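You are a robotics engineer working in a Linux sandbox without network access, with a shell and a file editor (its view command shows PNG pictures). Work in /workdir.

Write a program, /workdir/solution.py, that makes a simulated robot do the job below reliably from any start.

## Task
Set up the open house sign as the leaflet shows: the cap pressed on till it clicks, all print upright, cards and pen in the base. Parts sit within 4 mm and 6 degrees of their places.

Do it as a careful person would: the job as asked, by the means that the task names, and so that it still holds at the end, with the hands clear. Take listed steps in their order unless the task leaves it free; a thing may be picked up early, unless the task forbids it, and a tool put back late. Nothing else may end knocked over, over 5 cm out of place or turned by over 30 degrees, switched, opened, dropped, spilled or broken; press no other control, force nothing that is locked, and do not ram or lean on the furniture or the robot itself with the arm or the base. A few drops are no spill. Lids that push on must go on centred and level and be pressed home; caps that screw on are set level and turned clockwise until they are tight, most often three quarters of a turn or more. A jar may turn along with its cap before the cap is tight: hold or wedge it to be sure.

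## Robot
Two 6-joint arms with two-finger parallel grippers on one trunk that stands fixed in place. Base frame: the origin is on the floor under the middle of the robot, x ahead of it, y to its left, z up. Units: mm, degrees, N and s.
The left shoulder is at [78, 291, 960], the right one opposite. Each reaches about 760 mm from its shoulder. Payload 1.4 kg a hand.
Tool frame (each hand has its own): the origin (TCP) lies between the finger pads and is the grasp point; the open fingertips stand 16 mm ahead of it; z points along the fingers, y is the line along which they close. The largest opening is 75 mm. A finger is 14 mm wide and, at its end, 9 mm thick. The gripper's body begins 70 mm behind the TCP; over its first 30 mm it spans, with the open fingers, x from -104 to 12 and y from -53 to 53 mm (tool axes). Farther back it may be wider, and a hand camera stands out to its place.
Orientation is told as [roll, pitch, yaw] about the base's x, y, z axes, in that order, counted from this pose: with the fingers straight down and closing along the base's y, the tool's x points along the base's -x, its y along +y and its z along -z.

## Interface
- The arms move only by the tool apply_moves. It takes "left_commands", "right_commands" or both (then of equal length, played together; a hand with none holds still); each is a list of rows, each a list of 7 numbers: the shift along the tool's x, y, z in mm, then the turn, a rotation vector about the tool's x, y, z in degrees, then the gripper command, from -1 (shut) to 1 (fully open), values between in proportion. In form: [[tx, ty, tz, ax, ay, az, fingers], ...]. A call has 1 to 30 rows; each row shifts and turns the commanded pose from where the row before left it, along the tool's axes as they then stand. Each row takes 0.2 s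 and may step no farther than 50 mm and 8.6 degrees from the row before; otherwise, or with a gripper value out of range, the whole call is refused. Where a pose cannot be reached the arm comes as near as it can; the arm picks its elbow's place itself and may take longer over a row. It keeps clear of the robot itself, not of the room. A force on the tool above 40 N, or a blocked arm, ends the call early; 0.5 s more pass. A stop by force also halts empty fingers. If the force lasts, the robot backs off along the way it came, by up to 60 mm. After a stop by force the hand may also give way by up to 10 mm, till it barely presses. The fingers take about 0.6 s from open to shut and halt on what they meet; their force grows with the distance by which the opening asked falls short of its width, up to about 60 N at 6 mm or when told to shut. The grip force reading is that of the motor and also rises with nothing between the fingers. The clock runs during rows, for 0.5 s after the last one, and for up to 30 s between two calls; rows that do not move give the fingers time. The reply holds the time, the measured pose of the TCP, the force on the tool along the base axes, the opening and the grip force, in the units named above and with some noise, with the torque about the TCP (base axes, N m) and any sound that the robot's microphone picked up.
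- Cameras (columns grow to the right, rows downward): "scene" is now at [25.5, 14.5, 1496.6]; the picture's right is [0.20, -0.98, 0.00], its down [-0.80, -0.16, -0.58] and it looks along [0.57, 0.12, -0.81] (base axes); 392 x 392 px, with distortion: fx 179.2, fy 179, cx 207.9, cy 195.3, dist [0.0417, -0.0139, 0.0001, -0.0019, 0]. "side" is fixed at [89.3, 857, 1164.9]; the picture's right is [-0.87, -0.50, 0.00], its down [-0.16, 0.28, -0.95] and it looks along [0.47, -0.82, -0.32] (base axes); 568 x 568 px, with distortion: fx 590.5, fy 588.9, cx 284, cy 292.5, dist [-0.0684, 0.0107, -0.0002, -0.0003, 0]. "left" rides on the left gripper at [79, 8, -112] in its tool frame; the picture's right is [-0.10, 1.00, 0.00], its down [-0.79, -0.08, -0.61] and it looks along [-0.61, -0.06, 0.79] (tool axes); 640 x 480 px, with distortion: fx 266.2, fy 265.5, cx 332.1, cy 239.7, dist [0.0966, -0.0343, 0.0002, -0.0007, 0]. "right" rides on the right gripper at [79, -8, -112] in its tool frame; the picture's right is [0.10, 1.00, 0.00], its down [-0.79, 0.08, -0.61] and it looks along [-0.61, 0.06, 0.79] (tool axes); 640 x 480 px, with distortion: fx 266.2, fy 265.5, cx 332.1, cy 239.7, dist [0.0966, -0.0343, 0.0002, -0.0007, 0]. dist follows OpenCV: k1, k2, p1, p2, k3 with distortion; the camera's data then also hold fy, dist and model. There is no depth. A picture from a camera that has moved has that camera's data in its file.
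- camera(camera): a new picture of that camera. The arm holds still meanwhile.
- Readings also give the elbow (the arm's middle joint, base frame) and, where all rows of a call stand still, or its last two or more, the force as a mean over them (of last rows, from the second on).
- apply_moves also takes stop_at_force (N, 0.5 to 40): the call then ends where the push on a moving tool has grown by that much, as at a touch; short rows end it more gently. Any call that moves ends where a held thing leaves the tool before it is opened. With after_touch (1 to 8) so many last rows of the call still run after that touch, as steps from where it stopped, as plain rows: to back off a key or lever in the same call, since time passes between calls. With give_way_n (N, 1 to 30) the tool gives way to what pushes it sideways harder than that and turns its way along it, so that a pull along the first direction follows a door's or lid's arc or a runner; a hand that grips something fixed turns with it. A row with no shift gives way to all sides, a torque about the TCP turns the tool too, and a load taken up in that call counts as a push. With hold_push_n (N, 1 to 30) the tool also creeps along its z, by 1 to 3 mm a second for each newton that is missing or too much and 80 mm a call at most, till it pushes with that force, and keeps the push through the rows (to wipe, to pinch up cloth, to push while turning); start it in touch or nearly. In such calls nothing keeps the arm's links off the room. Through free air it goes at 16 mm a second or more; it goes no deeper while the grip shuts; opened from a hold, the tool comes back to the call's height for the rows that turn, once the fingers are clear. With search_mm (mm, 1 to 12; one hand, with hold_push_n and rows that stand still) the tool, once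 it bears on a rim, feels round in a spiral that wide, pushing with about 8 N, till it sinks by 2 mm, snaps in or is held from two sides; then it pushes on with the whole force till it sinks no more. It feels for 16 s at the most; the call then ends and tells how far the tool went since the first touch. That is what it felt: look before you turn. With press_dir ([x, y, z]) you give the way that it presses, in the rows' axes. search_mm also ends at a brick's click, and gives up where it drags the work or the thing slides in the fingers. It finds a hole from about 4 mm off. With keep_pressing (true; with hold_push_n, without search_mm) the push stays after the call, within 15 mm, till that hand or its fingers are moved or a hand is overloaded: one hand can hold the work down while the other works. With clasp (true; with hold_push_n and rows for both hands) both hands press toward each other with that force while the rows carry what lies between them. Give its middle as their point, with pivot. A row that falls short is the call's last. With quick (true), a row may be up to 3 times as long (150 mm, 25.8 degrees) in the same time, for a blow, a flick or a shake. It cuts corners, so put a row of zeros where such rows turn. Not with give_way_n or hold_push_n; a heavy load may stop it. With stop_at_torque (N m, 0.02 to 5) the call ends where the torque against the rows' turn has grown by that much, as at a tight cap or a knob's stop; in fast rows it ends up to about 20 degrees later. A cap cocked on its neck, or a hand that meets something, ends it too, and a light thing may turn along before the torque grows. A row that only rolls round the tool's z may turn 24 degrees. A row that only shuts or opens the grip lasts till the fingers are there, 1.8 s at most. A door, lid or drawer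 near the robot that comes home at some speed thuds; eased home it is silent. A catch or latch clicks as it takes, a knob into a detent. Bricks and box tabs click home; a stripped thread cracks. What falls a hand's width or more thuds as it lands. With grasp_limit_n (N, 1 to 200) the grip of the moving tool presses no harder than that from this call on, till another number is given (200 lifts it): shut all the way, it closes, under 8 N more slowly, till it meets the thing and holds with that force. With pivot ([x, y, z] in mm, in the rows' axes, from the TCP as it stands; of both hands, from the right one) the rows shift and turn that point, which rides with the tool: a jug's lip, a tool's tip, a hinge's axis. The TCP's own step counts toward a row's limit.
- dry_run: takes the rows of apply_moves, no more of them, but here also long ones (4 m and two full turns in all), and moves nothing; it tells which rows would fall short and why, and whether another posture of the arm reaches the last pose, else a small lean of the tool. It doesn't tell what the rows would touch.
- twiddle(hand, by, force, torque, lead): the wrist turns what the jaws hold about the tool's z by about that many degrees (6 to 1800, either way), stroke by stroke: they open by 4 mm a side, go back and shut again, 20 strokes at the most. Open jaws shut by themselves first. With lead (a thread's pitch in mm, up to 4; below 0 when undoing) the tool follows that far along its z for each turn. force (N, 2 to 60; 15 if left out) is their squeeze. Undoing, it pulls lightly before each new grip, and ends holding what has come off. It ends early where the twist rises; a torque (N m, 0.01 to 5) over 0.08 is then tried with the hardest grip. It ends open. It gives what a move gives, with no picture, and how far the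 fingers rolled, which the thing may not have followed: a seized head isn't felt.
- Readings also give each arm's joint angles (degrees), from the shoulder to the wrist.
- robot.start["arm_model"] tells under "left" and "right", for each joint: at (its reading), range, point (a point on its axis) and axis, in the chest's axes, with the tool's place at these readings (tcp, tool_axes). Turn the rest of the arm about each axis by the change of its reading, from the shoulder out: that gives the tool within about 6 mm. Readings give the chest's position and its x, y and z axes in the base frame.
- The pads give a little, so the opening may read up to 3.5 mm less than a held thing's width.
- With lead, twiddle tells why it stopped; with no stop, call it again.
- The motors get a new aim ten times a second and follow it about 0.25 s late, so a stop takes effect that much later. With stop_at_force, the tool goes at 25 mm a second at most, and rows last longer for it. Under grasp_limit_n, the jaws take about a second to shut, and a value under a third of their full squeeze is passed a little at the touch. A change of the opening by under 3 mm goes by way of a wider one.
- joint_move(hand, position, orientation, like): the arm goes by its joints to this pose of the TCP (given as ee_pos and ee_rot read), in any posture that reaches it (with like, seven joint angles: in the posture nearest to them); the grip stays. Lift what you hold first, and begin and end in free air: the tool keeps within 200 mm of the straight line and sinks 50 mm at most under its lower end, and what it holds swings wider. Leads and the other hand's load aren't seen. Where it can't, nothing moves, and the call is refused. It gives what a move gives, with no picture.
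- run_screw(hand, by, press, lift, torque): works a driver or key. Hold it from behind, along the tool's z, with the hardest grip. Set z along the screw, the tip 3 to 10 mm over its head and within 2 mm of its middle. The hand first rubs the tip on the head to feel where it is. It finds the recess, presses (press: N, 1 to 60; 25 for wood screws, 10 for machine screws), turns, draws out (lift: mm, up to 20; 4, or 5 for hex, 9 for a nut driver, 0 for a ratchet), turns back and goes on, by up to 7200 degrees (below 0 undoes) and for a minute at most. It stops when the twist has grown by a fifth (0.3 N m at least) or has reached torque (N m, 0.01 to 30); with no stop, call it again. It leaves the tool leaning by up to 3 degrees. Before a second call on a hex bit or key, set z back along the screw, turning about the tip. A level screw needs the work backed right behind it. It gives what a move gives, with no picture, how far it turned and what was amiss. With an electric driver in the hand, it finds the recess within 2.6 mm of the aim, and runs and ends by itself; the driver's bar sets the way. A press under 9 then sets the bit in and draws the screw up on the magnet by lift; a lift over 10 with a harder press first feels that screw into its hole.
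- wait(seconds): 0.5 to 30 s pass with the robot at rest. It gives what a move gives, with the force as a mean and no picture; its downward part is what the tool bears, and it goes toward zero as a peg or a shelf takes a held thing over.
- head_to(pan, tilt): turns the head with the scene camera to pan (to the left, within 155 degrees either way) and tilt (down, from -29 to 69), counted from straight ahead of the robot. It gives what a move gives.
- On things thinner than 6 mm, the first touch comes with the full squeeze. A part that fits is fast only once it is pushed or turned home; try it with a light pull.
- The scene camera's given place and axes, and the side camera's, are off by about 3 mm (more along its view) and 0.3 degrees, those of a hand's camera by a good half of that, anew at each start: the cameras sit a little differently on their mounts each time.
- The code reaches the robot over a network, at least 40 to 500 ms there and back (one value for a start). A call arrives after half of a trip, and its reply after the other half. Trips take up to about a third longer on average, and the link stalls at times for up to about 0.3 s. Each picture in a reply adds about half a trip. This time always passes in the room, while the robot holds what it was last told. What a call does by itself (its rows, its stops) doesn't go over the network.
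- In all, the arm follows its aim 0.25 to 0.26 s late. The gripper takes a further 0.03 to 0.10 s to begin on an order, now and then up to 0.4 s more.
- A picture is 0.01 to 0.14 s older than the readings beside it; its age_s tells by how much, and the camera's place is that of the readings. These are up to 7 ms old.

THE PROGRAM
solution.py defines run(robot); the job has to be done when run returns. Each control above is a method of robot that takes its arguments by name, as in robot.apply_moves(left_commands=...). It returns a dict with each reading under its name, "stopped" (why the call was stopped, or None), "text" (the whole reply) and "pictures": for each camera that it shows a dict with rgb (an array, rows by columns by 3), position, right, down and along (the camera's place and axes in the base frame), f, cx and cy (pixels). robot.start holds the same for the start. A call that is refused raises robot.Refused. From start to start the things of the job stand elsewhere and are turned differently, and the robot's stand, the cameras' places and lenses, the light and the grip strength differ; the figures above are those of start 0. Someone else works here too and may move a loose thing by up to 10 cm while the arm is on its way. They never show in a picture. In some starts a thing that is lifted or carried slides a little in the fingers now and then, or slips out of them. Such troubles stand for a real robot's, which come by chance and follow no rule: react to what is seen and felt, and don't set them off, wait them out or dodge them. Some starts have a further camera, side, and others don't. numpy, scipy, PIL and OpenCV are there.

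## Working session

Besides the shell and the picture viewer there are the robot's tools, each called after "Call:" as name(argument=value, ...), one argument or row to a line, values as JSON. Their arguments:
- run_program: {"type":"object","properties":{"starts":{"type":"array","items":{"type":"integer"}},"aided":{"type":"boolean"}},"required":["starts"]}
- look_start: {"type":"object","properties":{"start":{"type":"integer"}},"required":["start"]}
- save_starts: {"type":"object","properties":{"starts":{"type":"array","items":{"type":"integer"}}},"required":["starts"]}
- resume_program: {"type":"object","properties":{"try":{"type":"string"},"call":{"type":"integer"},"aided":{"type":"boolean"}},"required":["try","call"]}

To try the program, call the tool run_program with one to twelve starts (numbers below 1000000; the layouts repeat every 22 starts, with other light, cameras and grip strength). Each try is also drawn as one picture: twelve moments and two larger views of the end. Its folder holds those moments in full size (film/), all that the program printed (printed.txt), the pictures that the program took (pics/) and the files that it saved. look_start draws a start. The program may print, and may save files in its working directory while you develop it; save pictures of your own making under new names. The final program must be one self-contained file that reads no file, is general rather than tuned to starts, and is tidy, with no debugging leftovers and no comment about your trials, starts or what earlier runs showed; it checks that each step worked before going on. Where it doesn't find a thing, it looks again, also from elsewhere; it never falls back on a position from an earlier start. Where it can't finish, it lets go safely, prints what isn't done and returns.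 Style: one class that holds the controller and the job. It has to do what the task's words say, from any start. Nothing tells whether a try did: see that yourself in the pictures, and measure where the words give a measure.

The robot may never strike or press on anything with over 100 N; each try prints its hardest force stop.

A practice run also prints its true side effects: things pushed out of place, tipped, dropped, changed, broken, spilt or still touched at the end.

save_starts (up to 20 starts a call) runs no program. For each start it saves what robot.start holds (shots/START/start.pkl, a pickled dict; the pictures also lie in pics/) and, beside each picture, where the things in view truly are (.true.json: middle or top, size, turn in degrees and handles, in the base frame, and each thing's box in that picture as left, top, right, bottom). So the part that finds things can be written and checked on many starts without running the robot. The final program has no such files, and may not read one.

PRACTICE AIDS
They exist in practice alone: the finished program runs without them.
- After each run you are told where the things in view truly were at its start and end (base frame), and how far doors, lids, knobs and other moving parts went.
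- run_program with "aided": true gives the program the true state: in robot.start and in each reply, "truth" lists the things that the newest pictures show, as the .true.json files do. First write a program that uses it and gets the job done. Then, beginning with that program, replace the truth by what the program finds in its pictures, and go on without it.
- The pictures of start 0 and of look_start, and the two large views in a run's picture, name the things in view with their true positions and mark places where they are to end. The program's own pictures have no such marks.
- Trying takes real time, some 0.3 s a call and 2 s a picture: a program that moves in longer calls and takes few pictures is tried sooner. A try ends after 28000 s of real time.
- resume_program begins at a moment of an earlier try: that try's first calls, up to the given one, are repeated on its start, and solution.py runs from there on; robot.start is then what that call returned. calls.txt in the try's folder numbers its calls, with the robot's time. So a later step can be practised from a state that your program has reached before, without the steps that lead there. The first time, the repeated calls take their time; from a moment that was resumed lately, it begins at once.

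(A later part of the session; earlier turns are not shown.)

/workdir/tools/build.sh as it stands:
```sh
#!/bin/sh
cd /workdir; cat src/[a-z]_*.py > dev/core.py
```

```bash
cd /workdir; ls; wc -l src/*; ls runs | tail -30; cat tools/s.sh; cat tools/full.sh
```

```text
dev
geo.pkl
geo0.pkl
pics
runs
shots
solution.py
src
start0
tools
view
   164 src/a_geom.py
   196 src/b_shapes.py
   278 src/c_vision.py
   126 src/d_job.py
   626 src/e_class.py
   202 src/f_plan.py
   333 src/g_work.py
   180 src/h_run.py
  2105 total
029_start229
029_start234
029_start237
029_start240
030_start243
030_start244
030_start246
030_start249
030_start256
030_start262
031_start264
031_start270
031_start272
031_start274
031_start275
031_start277
032_start276
032_start279
032_start280
032_start282
032_start283
032_start285
033_start280
034_start280
035_start298
035_start301
035_start302
035_start304
035_start305
035_start307
#!/bin/sh
# short summary of runs
for r in "$@"; do echo "== $r"; grep -a "FOUND\|PLACE\|TAKE\|LAY\|SETBACK\|inserted\|CHECK\|REPLY\|END\|Error\|File \|DONE\|DROP" /workdir/runs/$r/log.txt | grep -v "heard: snap" | cut -c1-210 | tail -${N:-60}; done
#!/bin/sh
# self-contained logging build; $1 = class to run
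cd /workdir; sh tools/build.sh
{ echo "import os; os.environ['OMP_NUM_THREADS']='1'"; cat dev/core.py; grep -v "^sys.path.insert\|^from core import\|^import core" dev/dbg.py; cat <<EOF
def run(robot):
    import traceback
    s=${1:-Debug}(robot)
    try: s.run()
    except Exception: s.log(traceback.format_exc())
    finally: s.end()
EOF
} > solution.py
```

```bash
cd /workdir; cat src/a_geom.py src/b_shapes.py
```

```text
"""Sets up the open house sign: base, post, arm, cap, panel, strip, cards and pen.

The parts' edges are fitted to the pictures, and one Kalman filter keeps both their poses and
the errors of the arms' readings. Grasps, hand-overs and ways are planned from that estimate.
Units are mm, N and degrees; only rotation vectors and twists are in radians.
"""
import collections
import contextlib
import itertools
from types import SimpleNamespace as Record

import cv2
import numpy as np
from scipy import ndimage
from scipy.linalg import block_diag
from scipy.spatial.transform import Rotation

X, Y, Z = np.eye(3)
HANDS = ('left', 'right')
OTHER = {'left': 'right', 'right': 'left'}
TABLE = 740.0


# ---------------------------------------------------------------- rigid motions

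def unit(v):
    v = np.asarray(v, float)
    return v / np.maximum(np.linalg.norm(v, axis=-1, keepdims=True), 1e-12)


def skew(v):
    return np.cross(np.eye(3), np.asarray(v, float)[..., None, :])


def shift(offset):
    offset = np.asarray(offset, float)
    pose = np.tile(np.eye(4), offset.shape[:-1] + (1, 1))
    pose[..., :3, 3] = offset
    return pose


def turn(axis, degrees):
    angle = np.radians(degrees)[..., None, None]
    k = skew(axis)
    pose = shift(np.zeros(angle.shape[:-2] + (3,)))
    pose[..., :3, :3] += np.sin(angle) * k + (1 - np.cos(angle)) * (k @ k)
    return pose


def frame(origin, z, towards_x):
    """The pose at origin with this z axis and its x axis as near to towards_x as may be."""
    z = unit(z)
    y = unit(np.cross(z, towards_x))
    pose = shift(origin + 0 * y)
    pose[..., :3, :3] = np.stack(np.broadcast_arrays(np.cross(y, z), y, z), -1)
    return pose


def inverse(pose):
    back = shift(-np.einsum('...ji,...j->...i', pose[..., :3, :3], pose[..., :3, 3]))
    back[..., :3, :3] = np.swapaxes(pose[..., :3, :3], -1, -2)
    return back


def carry(pose, points):
    """Points of the pose's frame in the outer frame; many poses give many sets of points."""
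    moved = np.asarray(points, float) @ np.swapaxes(pose[..., :3, :3], -1, -2)
    return moved + (pose[..., None, :3, 3] if np.ndim(points) > 1 else pose[..., :3, 3])


def motion(twist):
    pose = shift(twist[:3])
    pose[:3, :3] = Rotation.from_rotvec(np.array(twist[3:])).as_matrix()
    return pose


def twist_of(pose):
    return np.r_[pose[:3, 3], Rotation.from_matrix(pose[:3, :3]).as_rotvec()]


def adjoint(pose):
    r = pose[:3, :3]
    return np.block([[r, skew(pose[:3, 3]) @ r], [0 * r, r]])


def spread(mm, degrees):
    """Standard deviations of a twist."""
    return np.r_[np.broadcast_to(mm, 3), np.radians(np.broadcast_to(degrees, 3))]


def apart(a, b, point=(0, 0, 0)):
    """How far two poses differ: in mm at the point, and in degrees."""
    cosine = (np.einsum('...ij,...ij->...', a[..., :3, :3], b[..., :3, :3]) - 1) / 2
    return (np.linalg.norm(carry(a, point) - carry(b, point), axis=-1),
            np.degrees(np.arccos(np.clip(cosine, -1, 1))))


# ---------------------------------------------------------------- the arms

SIDE = {'left': -1, 'right': 1}
SHOULDER = {hand: np.array([60., -300. * side, 960.]) for hand, side in SIDE.items()}
LINKS = np.array([[0, 0, 0], [20, 0, 0], [0, 0, 264], [-60, 0, 245], [0, 0, 74], [0, 0, 0.]])
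TCP = np.array([44, 0, 166.3])
LIMITS = np.array([[-148, 173], [-88, 118], [2, 175], [-88, 88], [2, 178], [-118, 118.]])
STIFFNESS = np.array([80, 80, 80, 10, 10, 10.])           # N m per radian
FRICTION = np.array([[.4, .33, .3, 1.1, .97, .85], [0, .135, .14, .2, 0, 0]])   # degrees of lag: plain, per N m
JERK = np.array([.12, .27, .35, .28, .15, .17])           # degrees by which a sticking joint misses its aim
URGE = np.array([.6, 1, 1, 2, 1.5, 1.5])                  # degrees by which a joint that falls short may aim farther
SWEEP = np.array([1, 1, .7, .4, .4, .2])                  # how much a degree of each joint moves the arm
FINGERS_DOWN = np.diag([-1., 1., -1.])
FINGERTIP = 16.
OPEN = 75.


def chain(hand, q):
    """The tool's pose, and a point and the axis of each joint, for joint angles q."""
    side = SIDE[hand]
    pose = shift(SHOULDER[hand])
    points, axes = [], []
    for j, axis in enumerate((Z * side, Y, Y, Y, X * side, Z * side)):
        pose = pose @ shift(LINKS[j]) @ turn(axis, q[..., j] - (90 if j == 4 else 0))
        points.append(pose[..., :3, 3])
        axes.append(pose[..., :3, :3] @ axis)
    return pose @ shift(TCP), np.stack(points, -2), np.stack(axes, -2)


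def jacobian(hand, q, point):
    """Speed of a point that rides with the tool, and the tool's spin, per radian of each joint."""
    _, points, axes = chain(hand, q)
    return np.vstack([np.cross(axes, point - points).T, axes.T])


def solve_joints(hand, pose):
    """Joint angles for poses of the tool, and the mm that the elbow could still stretch."""
    mirror = np.array([1, SIDE[hand], 1])
    x, z = pose[..., :3, 0] * mirror, pose[..., :3, 2] * mirror
    wrist = (pose[..., :3, 3] - SHOULDER[hand]) * mirror - TCP[2] * z - TCP[0] * x
    pan = np.arctan2(wrist[..., 1], wrist[..., 0])
    c, s = np.cos(pan), np.sin(pan)
    (z_out, z_side), (x_out, x_side) = [(v[..., 0] * c + v[..., 1] * s, v[..., 1] * c - v[..., 0] * s)
                                        for v in (z, x)]
    pitch = np.arctan2(-z[..., 2], z_out)
    swing = -np.arcsin(np.clip(z_side, -1, 1))
    c, s = np.cos(pitch), np.sin(pitch)
    roll = np.arctan2((x_out * c - x[..., 2] * s) * np.sin(swing) + x_side * np.cos(swing),
                      -x_out * s - x[..., 2] * c)
    out = np.hypot(wrist[..., 0], wrist[..., 1]) - LINKS[1, 0] - LINKS[4, 2] * c
    up = wrist[..., 2] + LINKS[4, 2] * s
    upper, fore, span = LINKS[2, 2], np.linalg.norm(LINKS[3]), np.hypot(out, up)
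    bend = np.arccos(np.clip((span ** 2 - upper ** 2 - fore ** 2) / (2 * upper * fore), -1, 1))
    lift = np.arctan2(out, up) - np.arctan2(fore * np.sin(bend), upper + fore * np.cos(bend))
    elbow = bend + np.arctan2(-LINKS[3, 0], LINKS[3, 2])
    q = np.stack([pan, lift, elbow, pitch + np.pi / 2 - lift - elbow, swing + np.pi / 2, roll], -1)
    return np.degrees(q), upper + fore - span


def gravity_torque(points, axes, tool):
    """The arm's own weight about each joint, N m."""
    masses = ((1, 1.2, points[..., 1:3, :].mean(-2)), (2, 1., points[..., 2:4, :].mean(-2)),
              (4, .5, points[..., 4, :]), (5, .9, carry(tool, (-44, 0, -100))))
    return sum((np.arange(6) <= last) * (np.cross(centre[..., None, :] - points, -Z) * axes).sum(-1) * kg * 9.81e-3
               for last, kg, centre in masses)


# ---------------------------------------------------------------- shapes
# A part's frame has x to the right, y to the back and z up, as it stands in the finished sign.

# Brightness, warmth and redness beside the table's, as logarithms: means, then spreads.
COLOURS = {'table': ((.03, 0, -.01), (.25, .07, .025)), 'paper': ((.25, -.38, -.02), (.42, .15, .04)),
           'brown': ((-.62, .06, .12), (.33, .15, .05)), 'hole': ((-1.45, .08, .2), (.5, .25, .1)),
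           'gold': ((-.4, .45, -.06), (.4, .35, .08)), 'black': ((-1.25, -.3, .03), (.35, .18, .06)),
           'navy': ((-.85, -.7, .14), (.35, .22, .13)), 'red': ((-.75, .7, .65), (.35, .25, .2))}
HUES = list(COLOURS) + ['white']


def quad(x0, x1, y0, y1, z):
    return np.array([[x0, y0, z], [x1, y0, z], [x1, y1, z], [x0, y1, z]], float)


def square(width, z, x=0, y=0):
    return quad(x - width / 2, x + width / 2, y - width / 2, y + width / 2, z)


def circle(centre, radius, u, v):
    angles = np.arange(12) * np.pi / 6
    return centre + radius * 1.023 * (np.outer(np.cos(angles), u) + np.outer(np.sin(angles), v))


def edge(a, b, face=0 * Z, other_face=0 * Z, radii=(0, 0), outline=False):
    """A row: the ends, the normals of the faces beside it, a rod's radii, whether only an outline shows."""
    return np.r_[a, b, face, other_face, radii, outline]


def dots(points, colour, face, other_face=None):
    """Rows: a place and its colour. With two faces, a place beside their edge that lacks the colour."""
    rest = np.r_[face, face if other_face is None else other_face, HUES.index(colour), other_face is None]
    return [np.r_[point, rest] for point in points]


def piece(edges=(), solids=(), boxes=(), marks=()):
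    return Record(edges=list(edges), solids=list(solids), boxes=list(boxes), dots=list(marks))


def prism(low, high, colour=None, draw='bottom top sides', outline=False):
    """The convex solid between two quads."""
    corners = np.vstack([low, high])
    faces = [low, high] + [np.array([low[i - 1], low[i], high[i], high[i - 1]]) for i in range(4)]
    normals = [unit(np.cross(f[2] - f[0], f[3] - f[1])) for f in faces]
    normals = [n * np.sign(n @ (f.mean(0) - corners.mean(0))) for n, f in zip(normals, faces)]
    made = piece(solids=[[np.r_[n, n @ f[0]] for n, f in zip(normals, faces)]],
                 boxes=[[corners.min(0), corners.max(0)]])

    def fractions(a, b):
        count = min(int(np.linalg.norm(b - a) / 22) + 1, 6)
        return (np.arange(count)[:, None] + .5) / count

    for i in range(4):
        for kind, a, b, m, n in (('bottom', low[i - 1], low[i], 0, 2 + i), ('top', high[i - 1], high[i], 1, 2 + i),
                                 ('sides', low[i], high[i], 2 + i, 2 + (i + 1) % 4)):
            if kind in draw:
                made.edges.append(edge(a, b, normals[m], normals[n], outline=outline))
            if colour and (kind in draw or not draw):
                beside = a + (b - a) * fractions(a, b) + 4 * (normals[m] + normals[n])
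                made.dots += dots(beside, colour, normals[m], normals[n])
    for f, n in zip(faces, normals):
        if colour and min(np.linalg.norm(f[1] - f[0]), np.linalg.norm(f[2] - f[1])) > 8:
            made.dots += dots([(f[0] * (1 - s) + f[1] * s) * (1 - t) + (f[3] * (1 - s) + f[2] * s) * t
                               for s in fractions(f[0], f[1]) for t in fractions(f[1], f[2])], colour, n)
    return made


def block(x0, x1, y0, y1, z0, z1, *args, **kwargs):
    return prism(quad(x0, x1, y0, y1, z0), quad(x0, x1, y0, y1, z1), *args, **kwargs)


def rim(corners):
    return piece(edge(a, b, Z, Z) for a, b in zip(corners, np.roll(corners, 1, 0)))


def rod(points, *radii):
    radii = np.broadcast_to(radii, 2)
    return piece(edge(a, b, radii=radii * s) for a, b in zip(points, points[1:]) for s in (1, -1))


def paint(colour, face, *points):
    return piece(marks=dots(points, colour, face))


def shape(*pieces, boxes=None):
    """Edges and coloured dots for the cameras, solids that hide things, boxes and balls that collide."""
    made = Record(**{key: np.array([row for p in pieces for row in getattr(p, key)], float)
                     for key in ('edges', 'solids', 'boxes', 'dots')})
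    if boxes is not None:
        made.boxes = np.array(boxes, float)
    made.dots = made.dots.reshape(-1, 11)
    depth = (np.einsum('sfk,nk->nsf', made.solids[..., :3], made.dots[:, :3]) - made.solids[..., 3]).max(2)
    made.dots = made.dots[np.where(made.dots[:, 10] > 0, depth.min(1) > -.5, depth.min(1) > 3)]
    low, high = made.boxes[:, 0].min(0), made.boxes[:, 1].max(0)
    made.centre = (low + high) / 2
    made.corners = np.array([c for box in made.boxes for c in itertools.product(*box.T)])
    made.points = np.unique([p for a, b in made.boxes for p in itertools.product(
        *[np.linspace(s, t, int((t - s) / 40) + 2) for s, t in zip(a, b)])], axis=0)
    return made


SOCKET = np.array([-90, 22, 38.])
SLOT = np.array([-5, -30, 38.])
PEN_HOLE = np.array([100, -30, 38.])
RINGS = np.array([[-50, 0, 127.], [50, 0, 127.]])
PEGS = np.array([[[x, -7, 12], [x, -27, 17.5]] for x in (65, 165)])

SHAPES = {
    'base': shape(block(-125, 125, -55, 55, 0, 38, 'brown'), rim(square(26.8, 38, *SOCKET[:2])),
                  rim(quad(-50.75, 40.75, -38.8, -21.2, 38)), rim(circle(PEN_HOLE, 6.9, X, Y)),
                  paint('hole', Z, *square(10, 38, *SOCKET[:2]), PEN_HOLE, *(SLOT + np.outer(range(-36, 37, 12), X))),
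                  boxes=[[(-125, -21, 0), (125, 55, 38)], [(-125, -55, 0), (125, -39, 38)],
                         [(-125, -55, 0), (-51, 55, 38)], [(41, -55, 0), (125, 55, 38)]]),
    'leaflet': shape(block(-210, 210, 0, 3, 0, 304, None, outline=True),
                     paint('paper', -Y, *[(x, 0, z) for x in (-200, -150, -60, -20) for z in range(15, 100, 20)],
                           *[(x, 0, z) for x in (-203, 203) for z in range(20, 300, 30)]),
                     paint('brown', -Y, *[(x, 0, z) for x in (45, 70, 150, 175) for z in (22, 34, 72)]),
                     piece(marks=dots([(x, 0, -14) for x in range(-200, 201, 25)]
                                      + [(x, 0, z) for x in (-220, 220) for z in range(20, 300, 30)], 'paper', -Y, Y))),
    'panel': shape(block(-80, 80, -1.5, 1.5, 0, 104.5, 'navy', outline=True),
                   *[rod(circle(ring, 8.3, X, Z)[np.arange(-2, 9)], 2.5) for ring in RINGS],
                   *[rod([ring - 21 * Z, ring - 12 * Z], 4) for ring in RINGS],
                   paint('gold', -Y, *[ring + offset for ring in RINGS for offset in (8.4 * X, -8.4 * X, -14 * Z)]),
                   boxes=[[(-80, -2.5, 0), (80, 2.5, 105)]] + [[r + (-11, -2.5, -22), r + (11, 2.5, 11)] for r in RINGS]),
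    'strip': shape(block(-75, 75, -2, 2, 0, 42, 'red', outline=True)),
    'arm': shape(prism(square(32, 0), square(32, 35), 'white'), rim(square(19, 35)),
                 block(-40, -15, -7, 7, 0, 23.7, 'white'), block(15, 205, -7, 7, 0, 23.7, 'white'),
                 *[block(x, x + 13, -5.5, 5.5, 24, 46, 'gold', '') for x in (36.5, 181)],
                 *[rod(peg, 2.9) for peg in PEGS],
                 piece(boxes=[[peg.min(0) - (3, 0, 3), peg.max(0) + (3, 0, 3)] for peg in PEGS])),
    'post': shape(prism(square(22.5, 0), square(25.9, 2), None, 'bottom'), prism(square(25.9, 2), square(25.9, 200), 'white'),
                  prism(square(17.9, 199), square(17.9, 253), 'white', 'top sides'),
                  prism(square(17.9, 253), square(15, 255), None, 'top')),
    'cards': shape(block(-44.5, 44.5, -8, 8, 0, 51, 'white'), paint('navy', -Y, (0, -8, 41), (-2, -8, 40), (2, -8, 40))),
    'pen': shape(rod([Z, 9 * Z], 1.2, 4), rod([9 * Z, 18 * Z], 4, 5.75), rod([18 * Z, 127 * Z], 5.75), rod([128 * Z, 133 * Z], 5.3, 2.8),
                 piece(edge(z * Z + 5.4 * v - 2.5 * u, z * Z + 5.4 * v + 2.5 * u, v, v)
                       for u, v in ((X, Y), (X, -Y), (Y, X), (Y, -X)) for z in (18, 77.5, 83.3)),
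                 prism(square(9, 19), square(9, 132), None, ''), prism(square(2, 0), square(9, 19), None, ''),
                 paint('gold', -Y, (0, -3, 9), (0, -4.6, 80.5), *[(x, -4.3, z) for x in (-2, 2) for z in (12, 15)]),
                 paint('black', -Y, *[(x, -4.6, z) for x in (-2.5, 2.5) for z in (25, 40, 55, 70, 91, 103, 115, 126)]),
                 piece(marks=dots([(x, 0, z) for x in (-15, 15) for z in (10, 45, 65, 85, 125)]
                                  + [(0, 0, z) for z in (-10, -4, 140, 146)], 'black', -Y, Y))),
    'cap': shape(prism(square(32, 0), square(32, 19), 'white', 'bottom sides'), prism(square(35.7, 18.8), square(35.7, 20.3)),
                 prism(square(35.7, 20.3), square(13, 36), 'white', 'top sides')),
    'holder': shape(block(-90, 90, -45, 45, 0, 18, None, 'top sides'), rim(quad(-82, 82, 25, 31, 18))),
    'pen rest': shape(block(-24, 24, -43, -34, 0, 15, None, ''), block(-24, 24, 35, 45, 0, 15, None, ''),
                      block(-5, 5, -45, 45, 0, 6, None, '')),
}


def hand_solids(width):
    """What the gripper hides from a camera, in the tool's frame."""
    pieces = [block(-110, 16, -58, 58, -200, -66)]
    for s in (-1, 1):
        def section(x0, x1, thick, z):
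            return quad(x0, x1, *sorted((s * (width / 2 - 1.2), s * (width / 2 + thick))), z)
        pieces += [prism(section(-110, 12, 34, -68), section(-38, 9, 18, -14)),
                   prism(section(-38, 9, 18, -15), section(-7, 8, 7, 18))]
    return np.array([p.solids[0] for p in pieces])


# Balls (x, z, radius) that fill one finger, and balls (x, y, z, radius) for the rest of the hand.
FINGER_BALLS = np.array([[-2, 12.5, 3.5], [2, 12.5, 3.5], [1, 5, 4.5], [-8, 5, 4.5], [0, -5, 6], [-14, -5, 6],
                         [-2, -17, 8], [-28, -18, 8], [-5, -32, 11], [-27, -33, 11], [-48, -34, 10],
                         [-8, -48, 14], [-40, -50, 14], [-70, -52, 14], [-93, -58, 13]])
HAND_BALLS = np.array([[x, y, -76, 20] for x in (-86, -46, -6) for y in (-35, 0, 35)]
                      + [[-44, 0, z, 36] for z in (-105, -135)] + [[85, 0, -122, 26], [48, 0, -120, 12], [15, 0, -120, 12]])


def hand_balls(width):
    x, z, radius = FINGER_BALLS.T
    return np.vstack([np.c_[x, s * (width / 2 + radius), z, radius] for s in (-1, 1)] + [HAND_BALLS])


def arm_balls(hand, points, axes):
    """Centres and radii of balls along the upper arm, the forearm and the wrist, and for the motor beside the wrist."""
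    shoulder, elbow, wrist, swing = np.moveaxis(points[..., 1:5, :], -2, 0)
    knee = elbow + .057 * (wrist - elbow) - .231 * np.cross(axes[..., 2, :], wrist - elbow)
    motor = swing - 66 * SIDE[hand] * axes[..., 4, :]
    balls = ([(.4 * shoulder + .6 * elbow, 50), (elbow, 55), (wrist, 52), (swing, 43), (motor, 43), (.7 * motor + .3 * wrist, 44)]
             + [(knee + (wrist - knee) * share, 46) for share in (0, .22, .44, .64, .83)])
    centres, radii = zip(*balls)
    return np.stack(centres, -2), np.array(radii, float)


def box_distance(points, boxes):
    """Signed distance of points from the nearest of the boxes."""
    nearest = np.inf
    for low, high in boxes:
        out = np.maximum(low - points, points - high)
        deepest = np.maximum(np.maximum(out[..., 0], out[..., 1]), out[..., 2])
        out = np.maximum(out, 0)
        nearest = np.minimum(nearest, np.sqrt(np.einsum('...k,...k->...', out, out)) + np.minimum(deepest, 0))
    return nearest
```

```bash
cd /workdir; cat src/c_vision.py src/d_job.py
```

```text
# ---------------------------------------------------------------- pictures

GOOD_FIT = .58     # the share of a thing's edges that must show in a picture
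CLEAR_FIT = .78    # the share that leaves no room for another pose
GRID = 8.          # mm between the spots of the table that are searched
SPOT_GRID = (85, 170)
SPOTS = np.argwhere(np.ones((*SPOT_GRID, 1))) * GRID + (180, -500, TABLE)
FOUND = .2         # the score, by edges and colours, from which a match counts


def project(picture, lens, points):
    """Pixels of points for a camera at the pose lens."""
    local = (points - lens[:3, 3]) @ lens[:3, :3]
    depth = np.maximum(local[..., 2], 1)
    x, y = local[..., 0] / depth, local[..., 1] / depth
    k1, k2, p1, p2 = picture['dist'][:4]
    r2 = np.minimum(x * x + y * y, 2.6)
    gain = 1 + r2 * (k1 + k2 * r2)
    return np.stack([picture['f'] * (x * gain + 2 * p1 * x * y + p2 * (r2 + 2 * x * x)) + picture['cx'],
                     picture['fy'] * (y * gain + 2 * p2 * x * y + p1 * (r2 + 2 * y * y)) + picture['cy']], -1)


def sight_lines(picture, lens, pixels):
    matrix = np.array([[picture['f'], 0, picture['cx']], [0, picture['fy'], picture['cy']], [0, 0, 1]])
    flat = cv2.undistortPoints(np.array(pixels, float).reshape(-1, 1, 2), matrix, np.array(picture['dist']))[:, 0]
    return unit(np.c_[flat, np.ones(len(flat))] @ lens[:3, :3].T)


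def inside_picture(picture, pixels, border=4):
    rows, columns = picture['rgb'].shape[:2]
    return (pixels > border).all(-1) & (pixels < (columns - 1 - border, rows - 1 - border)).all(-1)


def placed(solids, pose):
    normals = solids[..., :3] @ pose[:3, :3].T
    return np.concatenate([normals, (solids[..., 3] + normals @ pose[:3, 3])[..., None]], -1)


def hidden(eye, points, solids):
    """Whether one of the convex solids lies between the eye and each point."""
    blocked = np.zeros(len(points), bool)
    for planes in solids:
        slope = planes[:, :3] @ (points - eye).T
        at = (planes[:, 3] - .4 - planes[:, :3] @ eye)[:, None] / np.where(abs(slope) < 1e-9, 1e-9, slope)
        blocked |= np.where(slope < 0, at, 0).max(0).clip(0) < np.where(slope < 0, 1, at).min(0).clip(max=1)
    return blocked


def develop(picture):
    """Adds the burnt-out pixels, linear light, log colours and, for eight directions, the distance to the nearest edge."""
    rgb = picture['rgb'].astype(np.float32)
    picture['burnt'] = np.float32(rgb.min(2) > 248)
    picture['light'] = cv2.GaussianBlur((rgb / 255) ** 2.2, (0, 0), .6)
    soft = cv2.GaussianBlur(rgb, (0, 0), .7)
    red, green, blue = cv2.split(np.log(soft + 8))
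    picture['colour'] = np.dstack([(red + green + blue) / 3, red - blue, red - 1.5 * green + .5 * blue])
    red, green, blue = cv2.split(np.log(soft + 25))
    tones = np.dstack([(red + green + blue) / 3, red - blue, (red + blue) / 2 - green])
    gx, gy = cv2.Sobel(tones, -1, 1, 0) / 8, cv2.Sobel(tones, -1, 0, 1) / 8
    xx, yy, xy = (gx * gx).sum(2), (gy * gy).sum(2), (gx * gy).sum(2)
    angle = np.arctan2(2 * xy, xx - yy) / 2
    size = 1000 * np.sqrt((xx + yy + np.hypot(xx - yy, 2 * xy)) / 2)
    edges = cv2.Canny((size * np.cos(angle)).astype(np.int16), (size * np.sin(angle)).astype(np.int16),
                      22, 40, L2gradient=True) > 0
    picture['distance'] = np.stack([
        cv2.distanceTransform(np.uint8(~(edges & (abs(np.sin(angle - k * np.pi / 8)) < .36))), cv2.DIST_L2, 3)
        for k in range(8)])
    return picture


def edge_samples(picture, lens, model, pose, solids):
    """Points on the model's visible edges: pixel, normal, edge number and pixels per twist of the pose."""
    eye = carry(inverse(pose), lens[:3, 3])
    a, b, radii = model.edges[:, :3], model.edges[:, 3:6], model.edges[:, 12:14]
    side = unit(np.cross(b - a, a - eye))
    a, b = a + side * radii[:, :1], b + side * radii[:, 1:]
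    counts = np.linalg.norm(np.cross(b - a, unit(a + b - 2 * eye)), axis=1) / np.linalg.norm((a + b) / 2 - eye, axis=1)
    counts = np.clip(np.round(counts * picture['f'] / 4.5), 0, 24).astype(int)
    which = np.repeat(np.arange(len(a)), counts)
    share = (np.arange(len(which)) - (counts.cumsum() - counts)[which] + .7) / (counts[which] + .4)
    local, along = a[which] + (b - a)[which] * share[:, None], unit(b - a)[which]
    rows, view = model.edges[which], unit(eye - local)
    one, two = (rows[:, 6:9] * view).sum(1), (rows[:, 9:12] * view).sum(1)
    shown = np.where(rows[:, 14] > 0, one * two < 0, (np.maximum(one, two) > .08) | (rows[:, 12] != 0))
    seen_from = inverse(pose) @ lens
    pixels = project(picture, seen_from, local)
    shown &= inside_picture(picture, pixels) & ((local - eye) @ seen_from[:3, 2] > 30)
    shown[shown] = ~hidden(lens[:3, 3], carry(pose, local[shown]), np.vstack([solids, placed(model.solids, pose)]))
    local, along, pixels = local[shown], along[shown], pixels[shown]
    slope = np.stack([(project(picture, seen_from, local + .1 * axis) - pixels) / .1 for axis in (X, Y, Z)], -1)
    tangent = unit(np.einsum('nik,nk->ni', slope, along))
    return Record(pixels=pixels, normal=np.c_[-tangent[:, 1], tangent[:, 0]], which=which[shown],
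                  slope=np.concatenate([slope, np.cross(local[:, None], slope)], -1))


def trust(samples):
    """The weight of each sample's offset; the errors along one edge are partly the same."""
    return 1 / (.3 ** 2 + .17 ** 2 * np.bincount(samples.which, minlength=1)[samples.which])


def swarm(picture, samples, root, rng):
    """The twist, within the prior whose covariance is root root', that lays the samples on edges."""
    rows, columns = picture['rgb'].shape[:2]
    some = rng.permutation(len(samples.pixels))[:200]
    kind = np.round(np.arctan2(*samples.normal[some].T[::-1]) / (np.pi / 8)).astype(int) % 8
    weight = np.bincount(samples.which)[samples.which[some]] ** -.5
    slope = (samples.slope[some] @ root).reshape(-1, 6)
    stiffness = slope.T @ slope / len(slope)
    width = np.sqrt(np.trace(stiffness))
    tries = np.vstack([np.zeros(6), rng.normal(size=(3000 if width > 4 else 600, 6))])
    for blur in np.geomspace(max(width / 3, 1.8), 1.3, 6 if width > 4 else 3):
        at = np.rint(samples.pixels[some] + (tries @ slope.T).reshape(len(tries), -1, 2)).astype(int)
        gap = picture['distance'][kind, at[..., 1].clip(0, rows - 1), at[..., 0].clip(0, columns - 1)]
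        score = 1 / (1 + (gap / blur) ** 2) @ weight / weight.sum() - .005 * (tries ** 2).sum(1)
        best = tries[np.argsort(-score)[:25]]
        scatter = np.linalg.cholesky(np.linalg.inv(stiffness * (2 / blur) ** 2 + 4 * np.eye(6)))
        tries = np.vstack([best, best[rng.integers(0, 25, 800)] + rng.normal(size=(800, 6)) @ scatter.T])
    return root @ best[0]


def edge_offsets(picture, samples, reach):
    """For each sample, how far along its normal the picture has an edge, and how clear that is."""
    steps = np.arange(-reach - 1, reach + 1.01, .5)
    across = samples.pixels[:, None] + samples.normal[:, None] * steps[:, None]
    tangent = samples.normal[:, None, ::-1] * (1, -1)
    profile = np.mean([cv2.remap(picture['light'], np.float32(across + tangent * s), None, cv2.INTER_CUBIC,
                                 borderMode=cv2.BORDER_REPLICATE) for s in (-1.4, 0, 1.4)], 0)
    change = profile[:, 2:] - profile[:, :-2]
    change = np.linalg.norm(change - .4 * change.mean(2, keepdims=True), axis=2)
    change /= 2.2 * (profile.mean((1, 2))[:, None] + .006)
    before, here, after, steps = change[:, :-2], change[:, 1:-1], change[:, 2:], steps[2:-2]
    merit = ((here >= before) & (here > after) & (here > .015)) * here / (here + .05) * np.exp(-1.2 * (steps / reach) ** 2)
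    best = np.arange(len(merit)), merit.argmax(1)
    before, here, after = before[best], here[best], after[best]
    return (steps[best[1]] + .25 * (before - after) / np.minimum(before - 2 * here + after, -1e-9),
            (merit[best] > 0) * here / (here + .03))


def align(picture, lens, model, start, prior, solids, rng):
    """Fits the model's edges near the pose start; None if too little of it is in view."""
    pose, root, firmness = start, np.linalg.cholesky(prior), block_diag(np.linalg.inv(prior), .4 ** -2)
    for share in (1, .3):
        samples = edge_samples(picture, lens, model, pose, solids)
        if len(samples.pixels) < 14:
            return None
        if share * np.sqrt(((samples.slope @ root) ** 2).sum(2).mean()) > 1:
            pose = pose @ motion(swarm(picture, samples, root * share, rng))
    glare = 0.     # how far burnt-out white spreads, beyond the usual half pixel, is fitted with the pose
    for reach in (3, 2, 1.5, 1.5):
        samples = edge_samples(picture, lens, model, pose, solids)
        behind, ahead = [picture['burnt'][tuple(np.rint(samples.pixels + side * samples.normal).astype(int).T[::-1])]
                         for side in (-2.2, 2.2)]
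        telling = behind * ahead == 0
        if telling.sum() < 14:
            return None
        samples.pixels += samples.normal * (behind - ahead)[:, None] * (.5 + glare)
        offsets, clarity = edge_offsets(picture, samples, reach)
        slope = np.c_[np.einsum('ni,nik->nk', samples.normal, samples.slope), behind - ahead]
        so_far, step = np.r_[twist_of(inverse(start) @ pose), glare], np.zeros(7)
        for scale in (reach / 2, reach / 3, reach / 3):
            weight = telling * clarity * trust(samples) / (1 + ((offsets - slope @ step) / scale) ** 2) ** 2
            total = slope.T * weight @ slope + firmness
            step = np.linalg.solve(total, slope.T @ (weight * offsets) - firmness @ so_far)
        pose, glare = pose @ motion(step[:6]), glare + step[6]
    total = total[:6, :6] - np.outer(total[6, :6], total[6, :6]) / total[6, 6]
    matched = (clarity > 0) & (abs(offsets - slope @ step) < .7)
    return Record(pose=pose, information=total - firmness[:6, :6], evidence=total @ (so_far + step)[:6], count=telling.sum(),
                  quality=np.average(matched, weights=telling * np.bincount(samples.which)[samples.which] ** -.5))


def colour_maps(picture, table_colour):
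    """For each colour, how sure it is that a pixel has it rather than the table's or some other, from 0 to 1.

    The white parts are told by being cooler than what is around them, for the table's sheen is white too.
    """
    relative = picture['colour'] - np.float32(table_colour)
    density = np.stack([(1 + (((relative - np.float32(mean)) / np.float32(width)) ** 2).sum(2) / 4) ** -3.5
                        / np.float32(np.prod(width)) for mean, width in COLOURS.values()])
    rivals = 5 + density[0] * np.float32(np.arange(len(density)) > 0)[:, None, None]
    warmth = relative[..., 1].clip(max=0)
    size = int(75 * picture['f'] / max(picture['lens'][2, 3] - TABLE, 200)) | 1
    cooler = cv2.morphologyEx(warmth, cv2.MORPH_CLOSE, np.ones((size, size), np.uint8)) - warmth
    white = (cooler / .2 - .3).clip(0, 1) * (3 + 2.5 * relative[..., 0]).clip(0, 1) * (2 - 14 * relative[..., 2]).clip(0, 1)
    return np.vstack([density / (density + rivals), white[None]])


def pixels_of(picture, points):
    """Rows and columns of points in a prepared picture, and whether they lie in it."""
    pixels = np.rint(project(picture, picture['lens'], points)).astype(int)
    inside = inside_picture(picture, pixels, 0)
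    return (pixels[..., 1] * inside, pixels[..., 0] * inside), inside


def colour_at(picture, points, hues):
    """The colour maps' values where the points show, and whether they show apart from all that is known."""
    at, inside = pixels_of(picture, points)
    return picture['maps'][(hues, *at)], inside & ~picture['known'][at]


def colour_score(pictures, model, poses):
    """Up to 1 for poses whose dots have their colours in the pictures and whose surroundings do not."""
    marks = model.dots
    kinds, points, back = np.c_[marks[:, 10], 1 - marks[:, 10]], carry(poses, marks[:, :3]), inverse(poses)
    count = .08 * kinds.sum(0)
    total = count * (0, .5)
    for picture in pictures:
        view = unit(carry(back, picture['lens'][:3, 3]) - model.centre)
        one, two = view @ marks[:, 3:6].T, view @ marks[:, 6:9].T
        value, shown = colour_at(picture, points, marks[:, 9].astype(int))
        shown &= np.where(marks[:, 10] > 0, one > .15, one * two < 0)
        count, total = count + shown @ kinds, total + value * shown @ kinds
    return total / count @ (1, -1)


def likely_poses(pictures, model, rest, scope, rng):
    """The best few places, by colour, for a model that lies in the pose rest, turned by up to scope from the robot."""
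    hue = np.bincount(model.dots[:, 9].astype(int)).argmax()
    centre = carry(rest, np.median(model.dots[(model.dots[:, 9] == hue) & (model.dots[:, 10] > 0), :3], 0))
    value, shown = np.array([colour_at(picture, SPOTS + centre * Z, hue) for picture in pictures]).swapaxes(0, 1)
    chance = ((value * shown).sum(0) / (shown.sum(0) + 1)) ** 3 + 1e-9
    extent = np.ptp(carry(rest, model.corners), axis=0)[:2]
    size = np.hypot(*extent)
    tries = rng.choice(SPOTS, 3000, p=chance / chance.sum()) + rng.uniform(-1, 1, (3000, 3)) * (5, 5, scope) - (0, 0, TABLE + 90)
    for step in (14, 10, 7, 4, 2.5, 1.5, 0):
        poses = shift(np.c_[tries[:, :2], np.full(len(tries), TABLE)]) @ turn(Z, tries[:, 2]) @ shift(-centre * (1, 1, 0)) @ rest
        scores = colour_score(pictures, model, poses) - (abs((tries[:, 2] + 270) % 360 - 180) > scope)
        best, free = [], np.ones(len(tries), bool)
        while free.any() and len(best) < (14 if step > 5 else 7):
            best.append(np.flatnonzero(free)[scores[free].argmax()])
            gap = tries - tries[best[-1]]
            free &= (np.hypot(gap[:, 0], gap[:, 1]) > size / 4) | (np.cos(np.radians(gap[:, 2])) < .85)
        seeds = np.vstack([tries[best], tries[best[:3]] + (0, 0, 180)])
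        noise = rng.normal(size=(len(seeds), 40, 3)) * rng.uniform(size=(len(seeds), 40, 3)) * step
        noise = carry(turn(Z, seeds[:, 2]), noise * np.r_[.6 + extent / 60, 150 / size])
        tries = np.vstack([seeds, *(seeds[:, None] + noise)])
    return [Record(score=scores[i], pose=poses[i], rest=rest) for i in best]


def propped_pose(pictures, model, pose, rng):
    """The pose round this one, tilted and raised as if something lay under the model, that best fits the colours."""
    best = pose[None]
    for step in np.geomspace(1, .12, 9):
        shifts, turns = rng.normal(size=(2, 400, 3)) * rng.uniform(size=(400, 1)) * step
        about = shift(model.centre) @ turn(unit(turns), 16 * np.linalg.norm(turns, axis=1)) @ shift(-model.centre)
        tries = shift(20 * shifts) @ best[rng.integers(0, len(best), 400)] @ about
        height = carry(tries, model.corners)[..., 2].min(1) - TABLE
        tries = shift(np.outer(-height.clip(max=0), Z)) @ tries
        best = tries[np.argsort(height.clip(0) / 400 - colour_score(pictures, model, tries))[:12]]
    return Record(score=colour_score(pictures, model, best)[0], pose=best[0], rest=None)


def print_upright(pictures, model, pose, marks):
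    """Whether both faces, in this pose, are darker at the marks (from the face's middle) than opposite to them."""
    darker, marks = 0, np.array(marks)
    for picture, side in itertools.product(pictures, (-1, 1)):
        face = np.c_[-side * marks[:, 0], np.zeros(len(marks)), marks[:, 1]]
        spots = carry(pose, model.centre + side * model.boxes[0, 1, 1] * Y + np.vstack([face, -face]))
        at, inside = pixels_of(picture, spots)
        sight = picture['lens'][:3, 3] - spots[0]
        if inside.all() and not picture['known'][at].any() and unit(sight) @ pose[:3, 1] * side > .2:
            darker += picture['colour'][at][:, 0] @ np.repeat((-1, 1), len(marks)) / (sight @ sight)
    return darker > 0


def clutter_boxes(pictures):
    """Boxes round the low things on the table that are not the job's: no picture shows the table through them."""
    cells = SPOTS + np.arange(1, 20)[:, None, None] * GRID * Z
    filled = np.ones(cells.shape[:2], bool)
    for picture in pictures:
        known = cv2.dilate(np.uint8(picture['known'] & ~picture['hands']), np.ones((13, 13))) > 0
        at, inside = pixels_of(picture, cells)
        filled &= ~(inside & ((known | (cv2.blur(picture['maps'][0], (3, 3)) > .4)) & ~picture['hands'])[at])
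    height = np.logical_and.accumulate(filled).sum(0)
    labels, count = ndimage.label(ndimage.binary_opening(((height > 0) & (height < len(cells))).reshape(SPOT_GRID)))
    heaps = [labels.ravel() == label + 1 for label in range(count)]
    return [(SPOTS[heap].min(0), SPOTS[heap].max(0) + np.percentile(height[heap], 90) * GRID * Z)
            for heap in heaps if heap.sum() > 20]

# ---------------------------------------------------------------- how the parts lie, are held and are joined

def lying(name, attitude, height=0.):
    """The pose over the table's origin of a part that rests in this attitude."""
    return shift(Z * (height - carry(attitude, SHAPES[name].corners)[:, 2].min())) @ attitude


def level(name, pose, rest):
    """The rest, turned and shifted over the table to come nearest to the pose."""
    r = (pose @ inverse(rest))[:3, :3]
    flat = turn(Z, np.degrees(np.arctan2(r[1, 0] - r[0, 1], r[0, 0] + r[1, 1]))) @ rest
    return shift((carry(pose, SHAPES[name].centre) - carry(flat, SHAPES[name].centre)) * (1, 1, 0)) @ flat


UPRIGHT = np.eye(4)
ON_BACK = turn(X, -90)
AS_LAID_OUT = {'base': UPRIGHT, 'panel': shift(6 * Z), 'leaflet': turn(X, -30), 'post': lying('post', ON_BACK),
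               'arm': UPRIGHT, 'cards': lying('cards', ON_BACK), 'strip': shift(6 * Z), 'pen': shift(16 * Z) @ ON_BACK,
               'cap': UPRIGHT}
FACING = {'leaflet': 30, 'panel': 90, 'strip': 90}     # as laid out, they face the robot within so many degrees
FALLEN = {'arm': [turn(Y, 2.7) @ ON_BACK, turn(X, 135), turn(X, 180)], 'cap': [turn(X, -84.4), turn(X, -125.9)],
          'panel': [turn(X, -89.1)], 'strip': [ON_BACK], 'cards': [UPRIGHT, turn(Y, 90)], 'pen': [ON_BACK]}
RESTS = {name: [pose] + [lying(name, attitude) for attitude in FALLEN.get(name, [])] for name, pose in AS_LAID_OUT.items()}
SET_DOWN = ('post', 'arm', 'cap')     # these may be set down for a new grasp
DARK_MARKS = {'cards': [(-2, 15.5), (0, 15.5), (2, 15.5)], 'strip': [(-7, -4), (-7, 0), (-7, 4)]}   # logo, gap between words
STANDS = {'panel': ('holder', shift((0, -28, -6))), 'strip': ('holder', shift((0, 28, -6))),
          'pen': ('pen rest', shift((0, 16, 67)) @ inverse(ON_BACK))}


def pinches(across, width, spots, towards, tilts, past, room=12., cost=0., leans=(0,)):
    """Grasps that close along across; the fingers point towards, tilted, and end past each spot."""
    rows = []
    for spot, tilt, flip, lean in itertools.product(np.array(spots, float), tilts, (1, -1), leans):
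        z = carry(turn(across, tilt), towards)
        grip = frame(spot + z * (past - FINGERTIP), z, np.cross(across * flip, z))
        leaning = shift(spot) @ turn(X, lean) @ shift(-spot) @ grip
        rows.append((grip, leaning, width, min(width + 2 * room, OPEN), cost + lean / 4))
    return rows


def grasp_table(name, *groups):
    grip, reach, width, opening, cost = map(np.array, zip(*itertools.chain(*groups)))
    centres, radii = placed_balls(grip, opening)
    free = (box_distance(centres, SHAPES[name].boxes) - radii).min(1) > -.5
    return Record(grip=grip[free], reach=reach[free], width=width[free], opening=opening[free], cost=cost[free])


def placed_balls(tools, width):
    """Centres and radii of the hand's balls for poses of the tool and openings."""
    shut = hand_balls(0)
    sideways = np.multiply.outer(width, (hand_balls(1) - shut)[:, 1])
    return carry(tools, shut[:, :3]) + sideways[..., None] * tools[..., None, :3, 1], shut[:, 3]


ALL_ROUND = range(0, 360, 15)
GRASPS = {
    'base': grasp_table('base', pinches(Y, 16.2, [(-5, -46.9, 38)], -Z, range(-45, 46, 15), 10, room=4)),
    'post': grasp_table('post', *[pinches(across, 26, [(0, 0, z)], np.cross(across, Z), tilts, 9, cost=abs(z - 115) / 90)
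                                  for across in (X, Y) for z in (85, 115, 145)
                                  for tilts in [[t + back for t in range(-40, 41, 10) for back in (0, 180)]]]),
    'arm': grasp_table('arm', pinches(Y, 32, [(0, 0, 20)], -Z, range(-70, 71, 10), 13),
                       pinches(Y, 14, [(100, 0, 13)], -Z, range(-60, 61, 15), 9, cost=1.),
                       pinches(Z, 23.7, [(115, 0, 12)], Y, range(-45, 46, 15), 5, cost=3.),
                       pinches(Y, 14, [(115, 0, 11)], Z, range(-45, 46, 15), 5, cost=3.)),
    'cap': grasp_table('cap', *[pinches(across, 36, [(0, 0, 19)], -Z, range(-60, 61, 10), 13) for across in (X, Y)],
                       pinches(X, 36, [(0, 0, 19)], Y, range(-15, 31, 15), 9, cost=3.)),
    'panel': grasp_table('panel', pinches(X, 22, RINGS, Y, range(-50, 1, 10), 5, room=9),
                         pinches(X, 22, RINGS, Y, range(-45, 46, 15), 1.5, room=7, cost=6.),
                         pinches(X, 22, RINGS, -Y, range(0, 51, 10), 5, room=9, cost=1.)),
    'strip': grasp_table('strip', *[pinches(Y, 4, [(x, 0, 34)], -Z, range(-75, 76, 15), 9, room=8, cost=abs(x) / 150,
                                            leans=(0, 4, 8, 12)) for x in (-45, 0, 45)],
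                         pinches(Z, 42, [(x, 0, 21) for x in (-40, 40)], Y, (-20, 0, 20), 0, cost=3.)),
    'cards': grasp_table('cards', pinches(Z, 51, [(x, 0, 25.5) for x in (-28, 28)], Y, range(-30, 31, 15), 4.5),
                         pinches(Y, 16, [(x, 0, 39) for x in (-25, 0, 25)], -Z, range(-60, 61, 15), 9, room=8)),
    'pen': grasp_table('pen', pinches(X, 11.5, [(0, 0, z) for z in (65, 85)], Y, range(-40, 41, 10), 7),
                       pinches(X, 11.5, [(0, 0, 75)], Y, range(-30, 31, 15), 3, cost=3.),
                       *[pinches(carry(turn(Z, roll), X), 11.5, [(0, 0, z)], carry(turn(Z, roll), Y), range(-60, 61, 30), 7, cost=1.)
                         for roll in (90., 180., 270.) for z in (50, 110)]),
}

# Two fingertips, set on the face of a part that has fallen flat.
PRESSES = {'panel': grasp_table('panel', pinches(X, 60, [(0, 0, z) for z in (15, 52, 90)], Y, range(-40, 41, 20), -5, room=0),
                                pinches(Z, 60, [(x, 0, 52) for x in (-65, 0, 65)], Y, range(-40, 41, 20), -5, room=0)),
           'strip': grasp_table('strip', pinches(X, 45, [(x, 0, 21) for x in (-40, 0, 40)], Y, range(-40, 41, 20), -5, room=0)),
           'cards': grasp_table('cards', pinches(X, 45, [(0, 0, 25)], Y, range(-40, 41, 20), -11, room=0))}


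def join(on, seat, depth, tolerance, mouth=0 * Z, turns=(0,), out=Z, short=0., drop=0., lean=0.,
         enough=2.5, push=8., play=.6, jam=0.):
    """How a part joins another: its mouth comes in against out; it is let go short of its seat, over it and leaning.

    It is in when it lacks less than enough, may be pushed with so many N, and has so many degrees of play.
    Each mm that it is held beside its mouth costs jam.
    """
    out = unit(out)
    return Record(on=on, seat=shift(seat), let_go=shift(seat + short * out + drop * Z) @ turn(X, lean), depth=depth - short,
                  tolerance=tolerance, mouth=mouth, turns=turn(Z, np.array(turns, float)), out=out,
                  enough=enough, push=push, play=play, jam=jam)


JOINS = {
    'post': join('base', SOCKET - 33 * Z, 33, spread((1.3, 1.3, 3), 2), turns=range(0, 360, 90), enough=5),
    'arm': join('post', 200 * Z, 55, spread((1.1, 1.1, 3), 2), jam=.1),
    'cap': join('post', 239 * Z, 16, spread((1.1, 1.1, 3), 2), turns=range(0, 360, 90), enough=1, push=20, play=.05),
    'panel': join('arm', np.array([115, -9.7, 9.8]) - RINGS.mean(0), 22.4, spread((1.4, 3, 1.4), (6, 1.3, 2)), RINGS.mean(0),
                  (0, 180), PEGS[0, 1] - PEGS[0, 0], short=6, drop=2.9, enough=5, push=0, play=(3, .3, .5)),
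    'strip': join('arm', np.array([115, 0, 24.]), 22, spread((1.1, .9, 3), (3, 1.5, .8)), enough=9, push=4),
    'cards': join('base', SLOT - 14.5 * Z, 14.5, spread((1, 1, 3), (3, 2, 1.1)), short=8.5, lean=10, push=4),
    'pen': join('base', PEN_HOLE - 33 * Z, 33, spread((2, 2, 3), (2, 2, 45)), turns=range(0, 360, 20), short=6, enough=6, push=4),
}


def lineage(name):
    """The part and all that bear it."""
    return [name] + (lineage(JOINS[name].on) if name in JOINS else [])


WEIGHT = {'base': 6., 'post': .8, 'arm': .5, 'cap': .15, 'panel': .6, 'strip': .2, 'cards': .5, 'pen': .2}
SURROUNDINGS = np.array([[(-300, -380, 0), (130, 380, 950)], [(0, 220, 0), (162, 380, 930)], [(0, -380, 0), (162, -220, 930)],
                         [(880, -2000, 0), (2000, 2000, 2000)]], float)     # the robot's body, its arms' feet and the wall
UNSEEN = np.array([[(200, -2000, 0), (900, 2000, 890)], [(640, -2000, 0), (900, 2000, 1020)]], float)
EASY_JOB = 54     # a cost of the whole job below which the base stays where it is
BLAME = 16        # what a grasp costs more for each time that it came to nothing
PARKED = np.array([-45, 0, 90, 70, 90, 0.])
```

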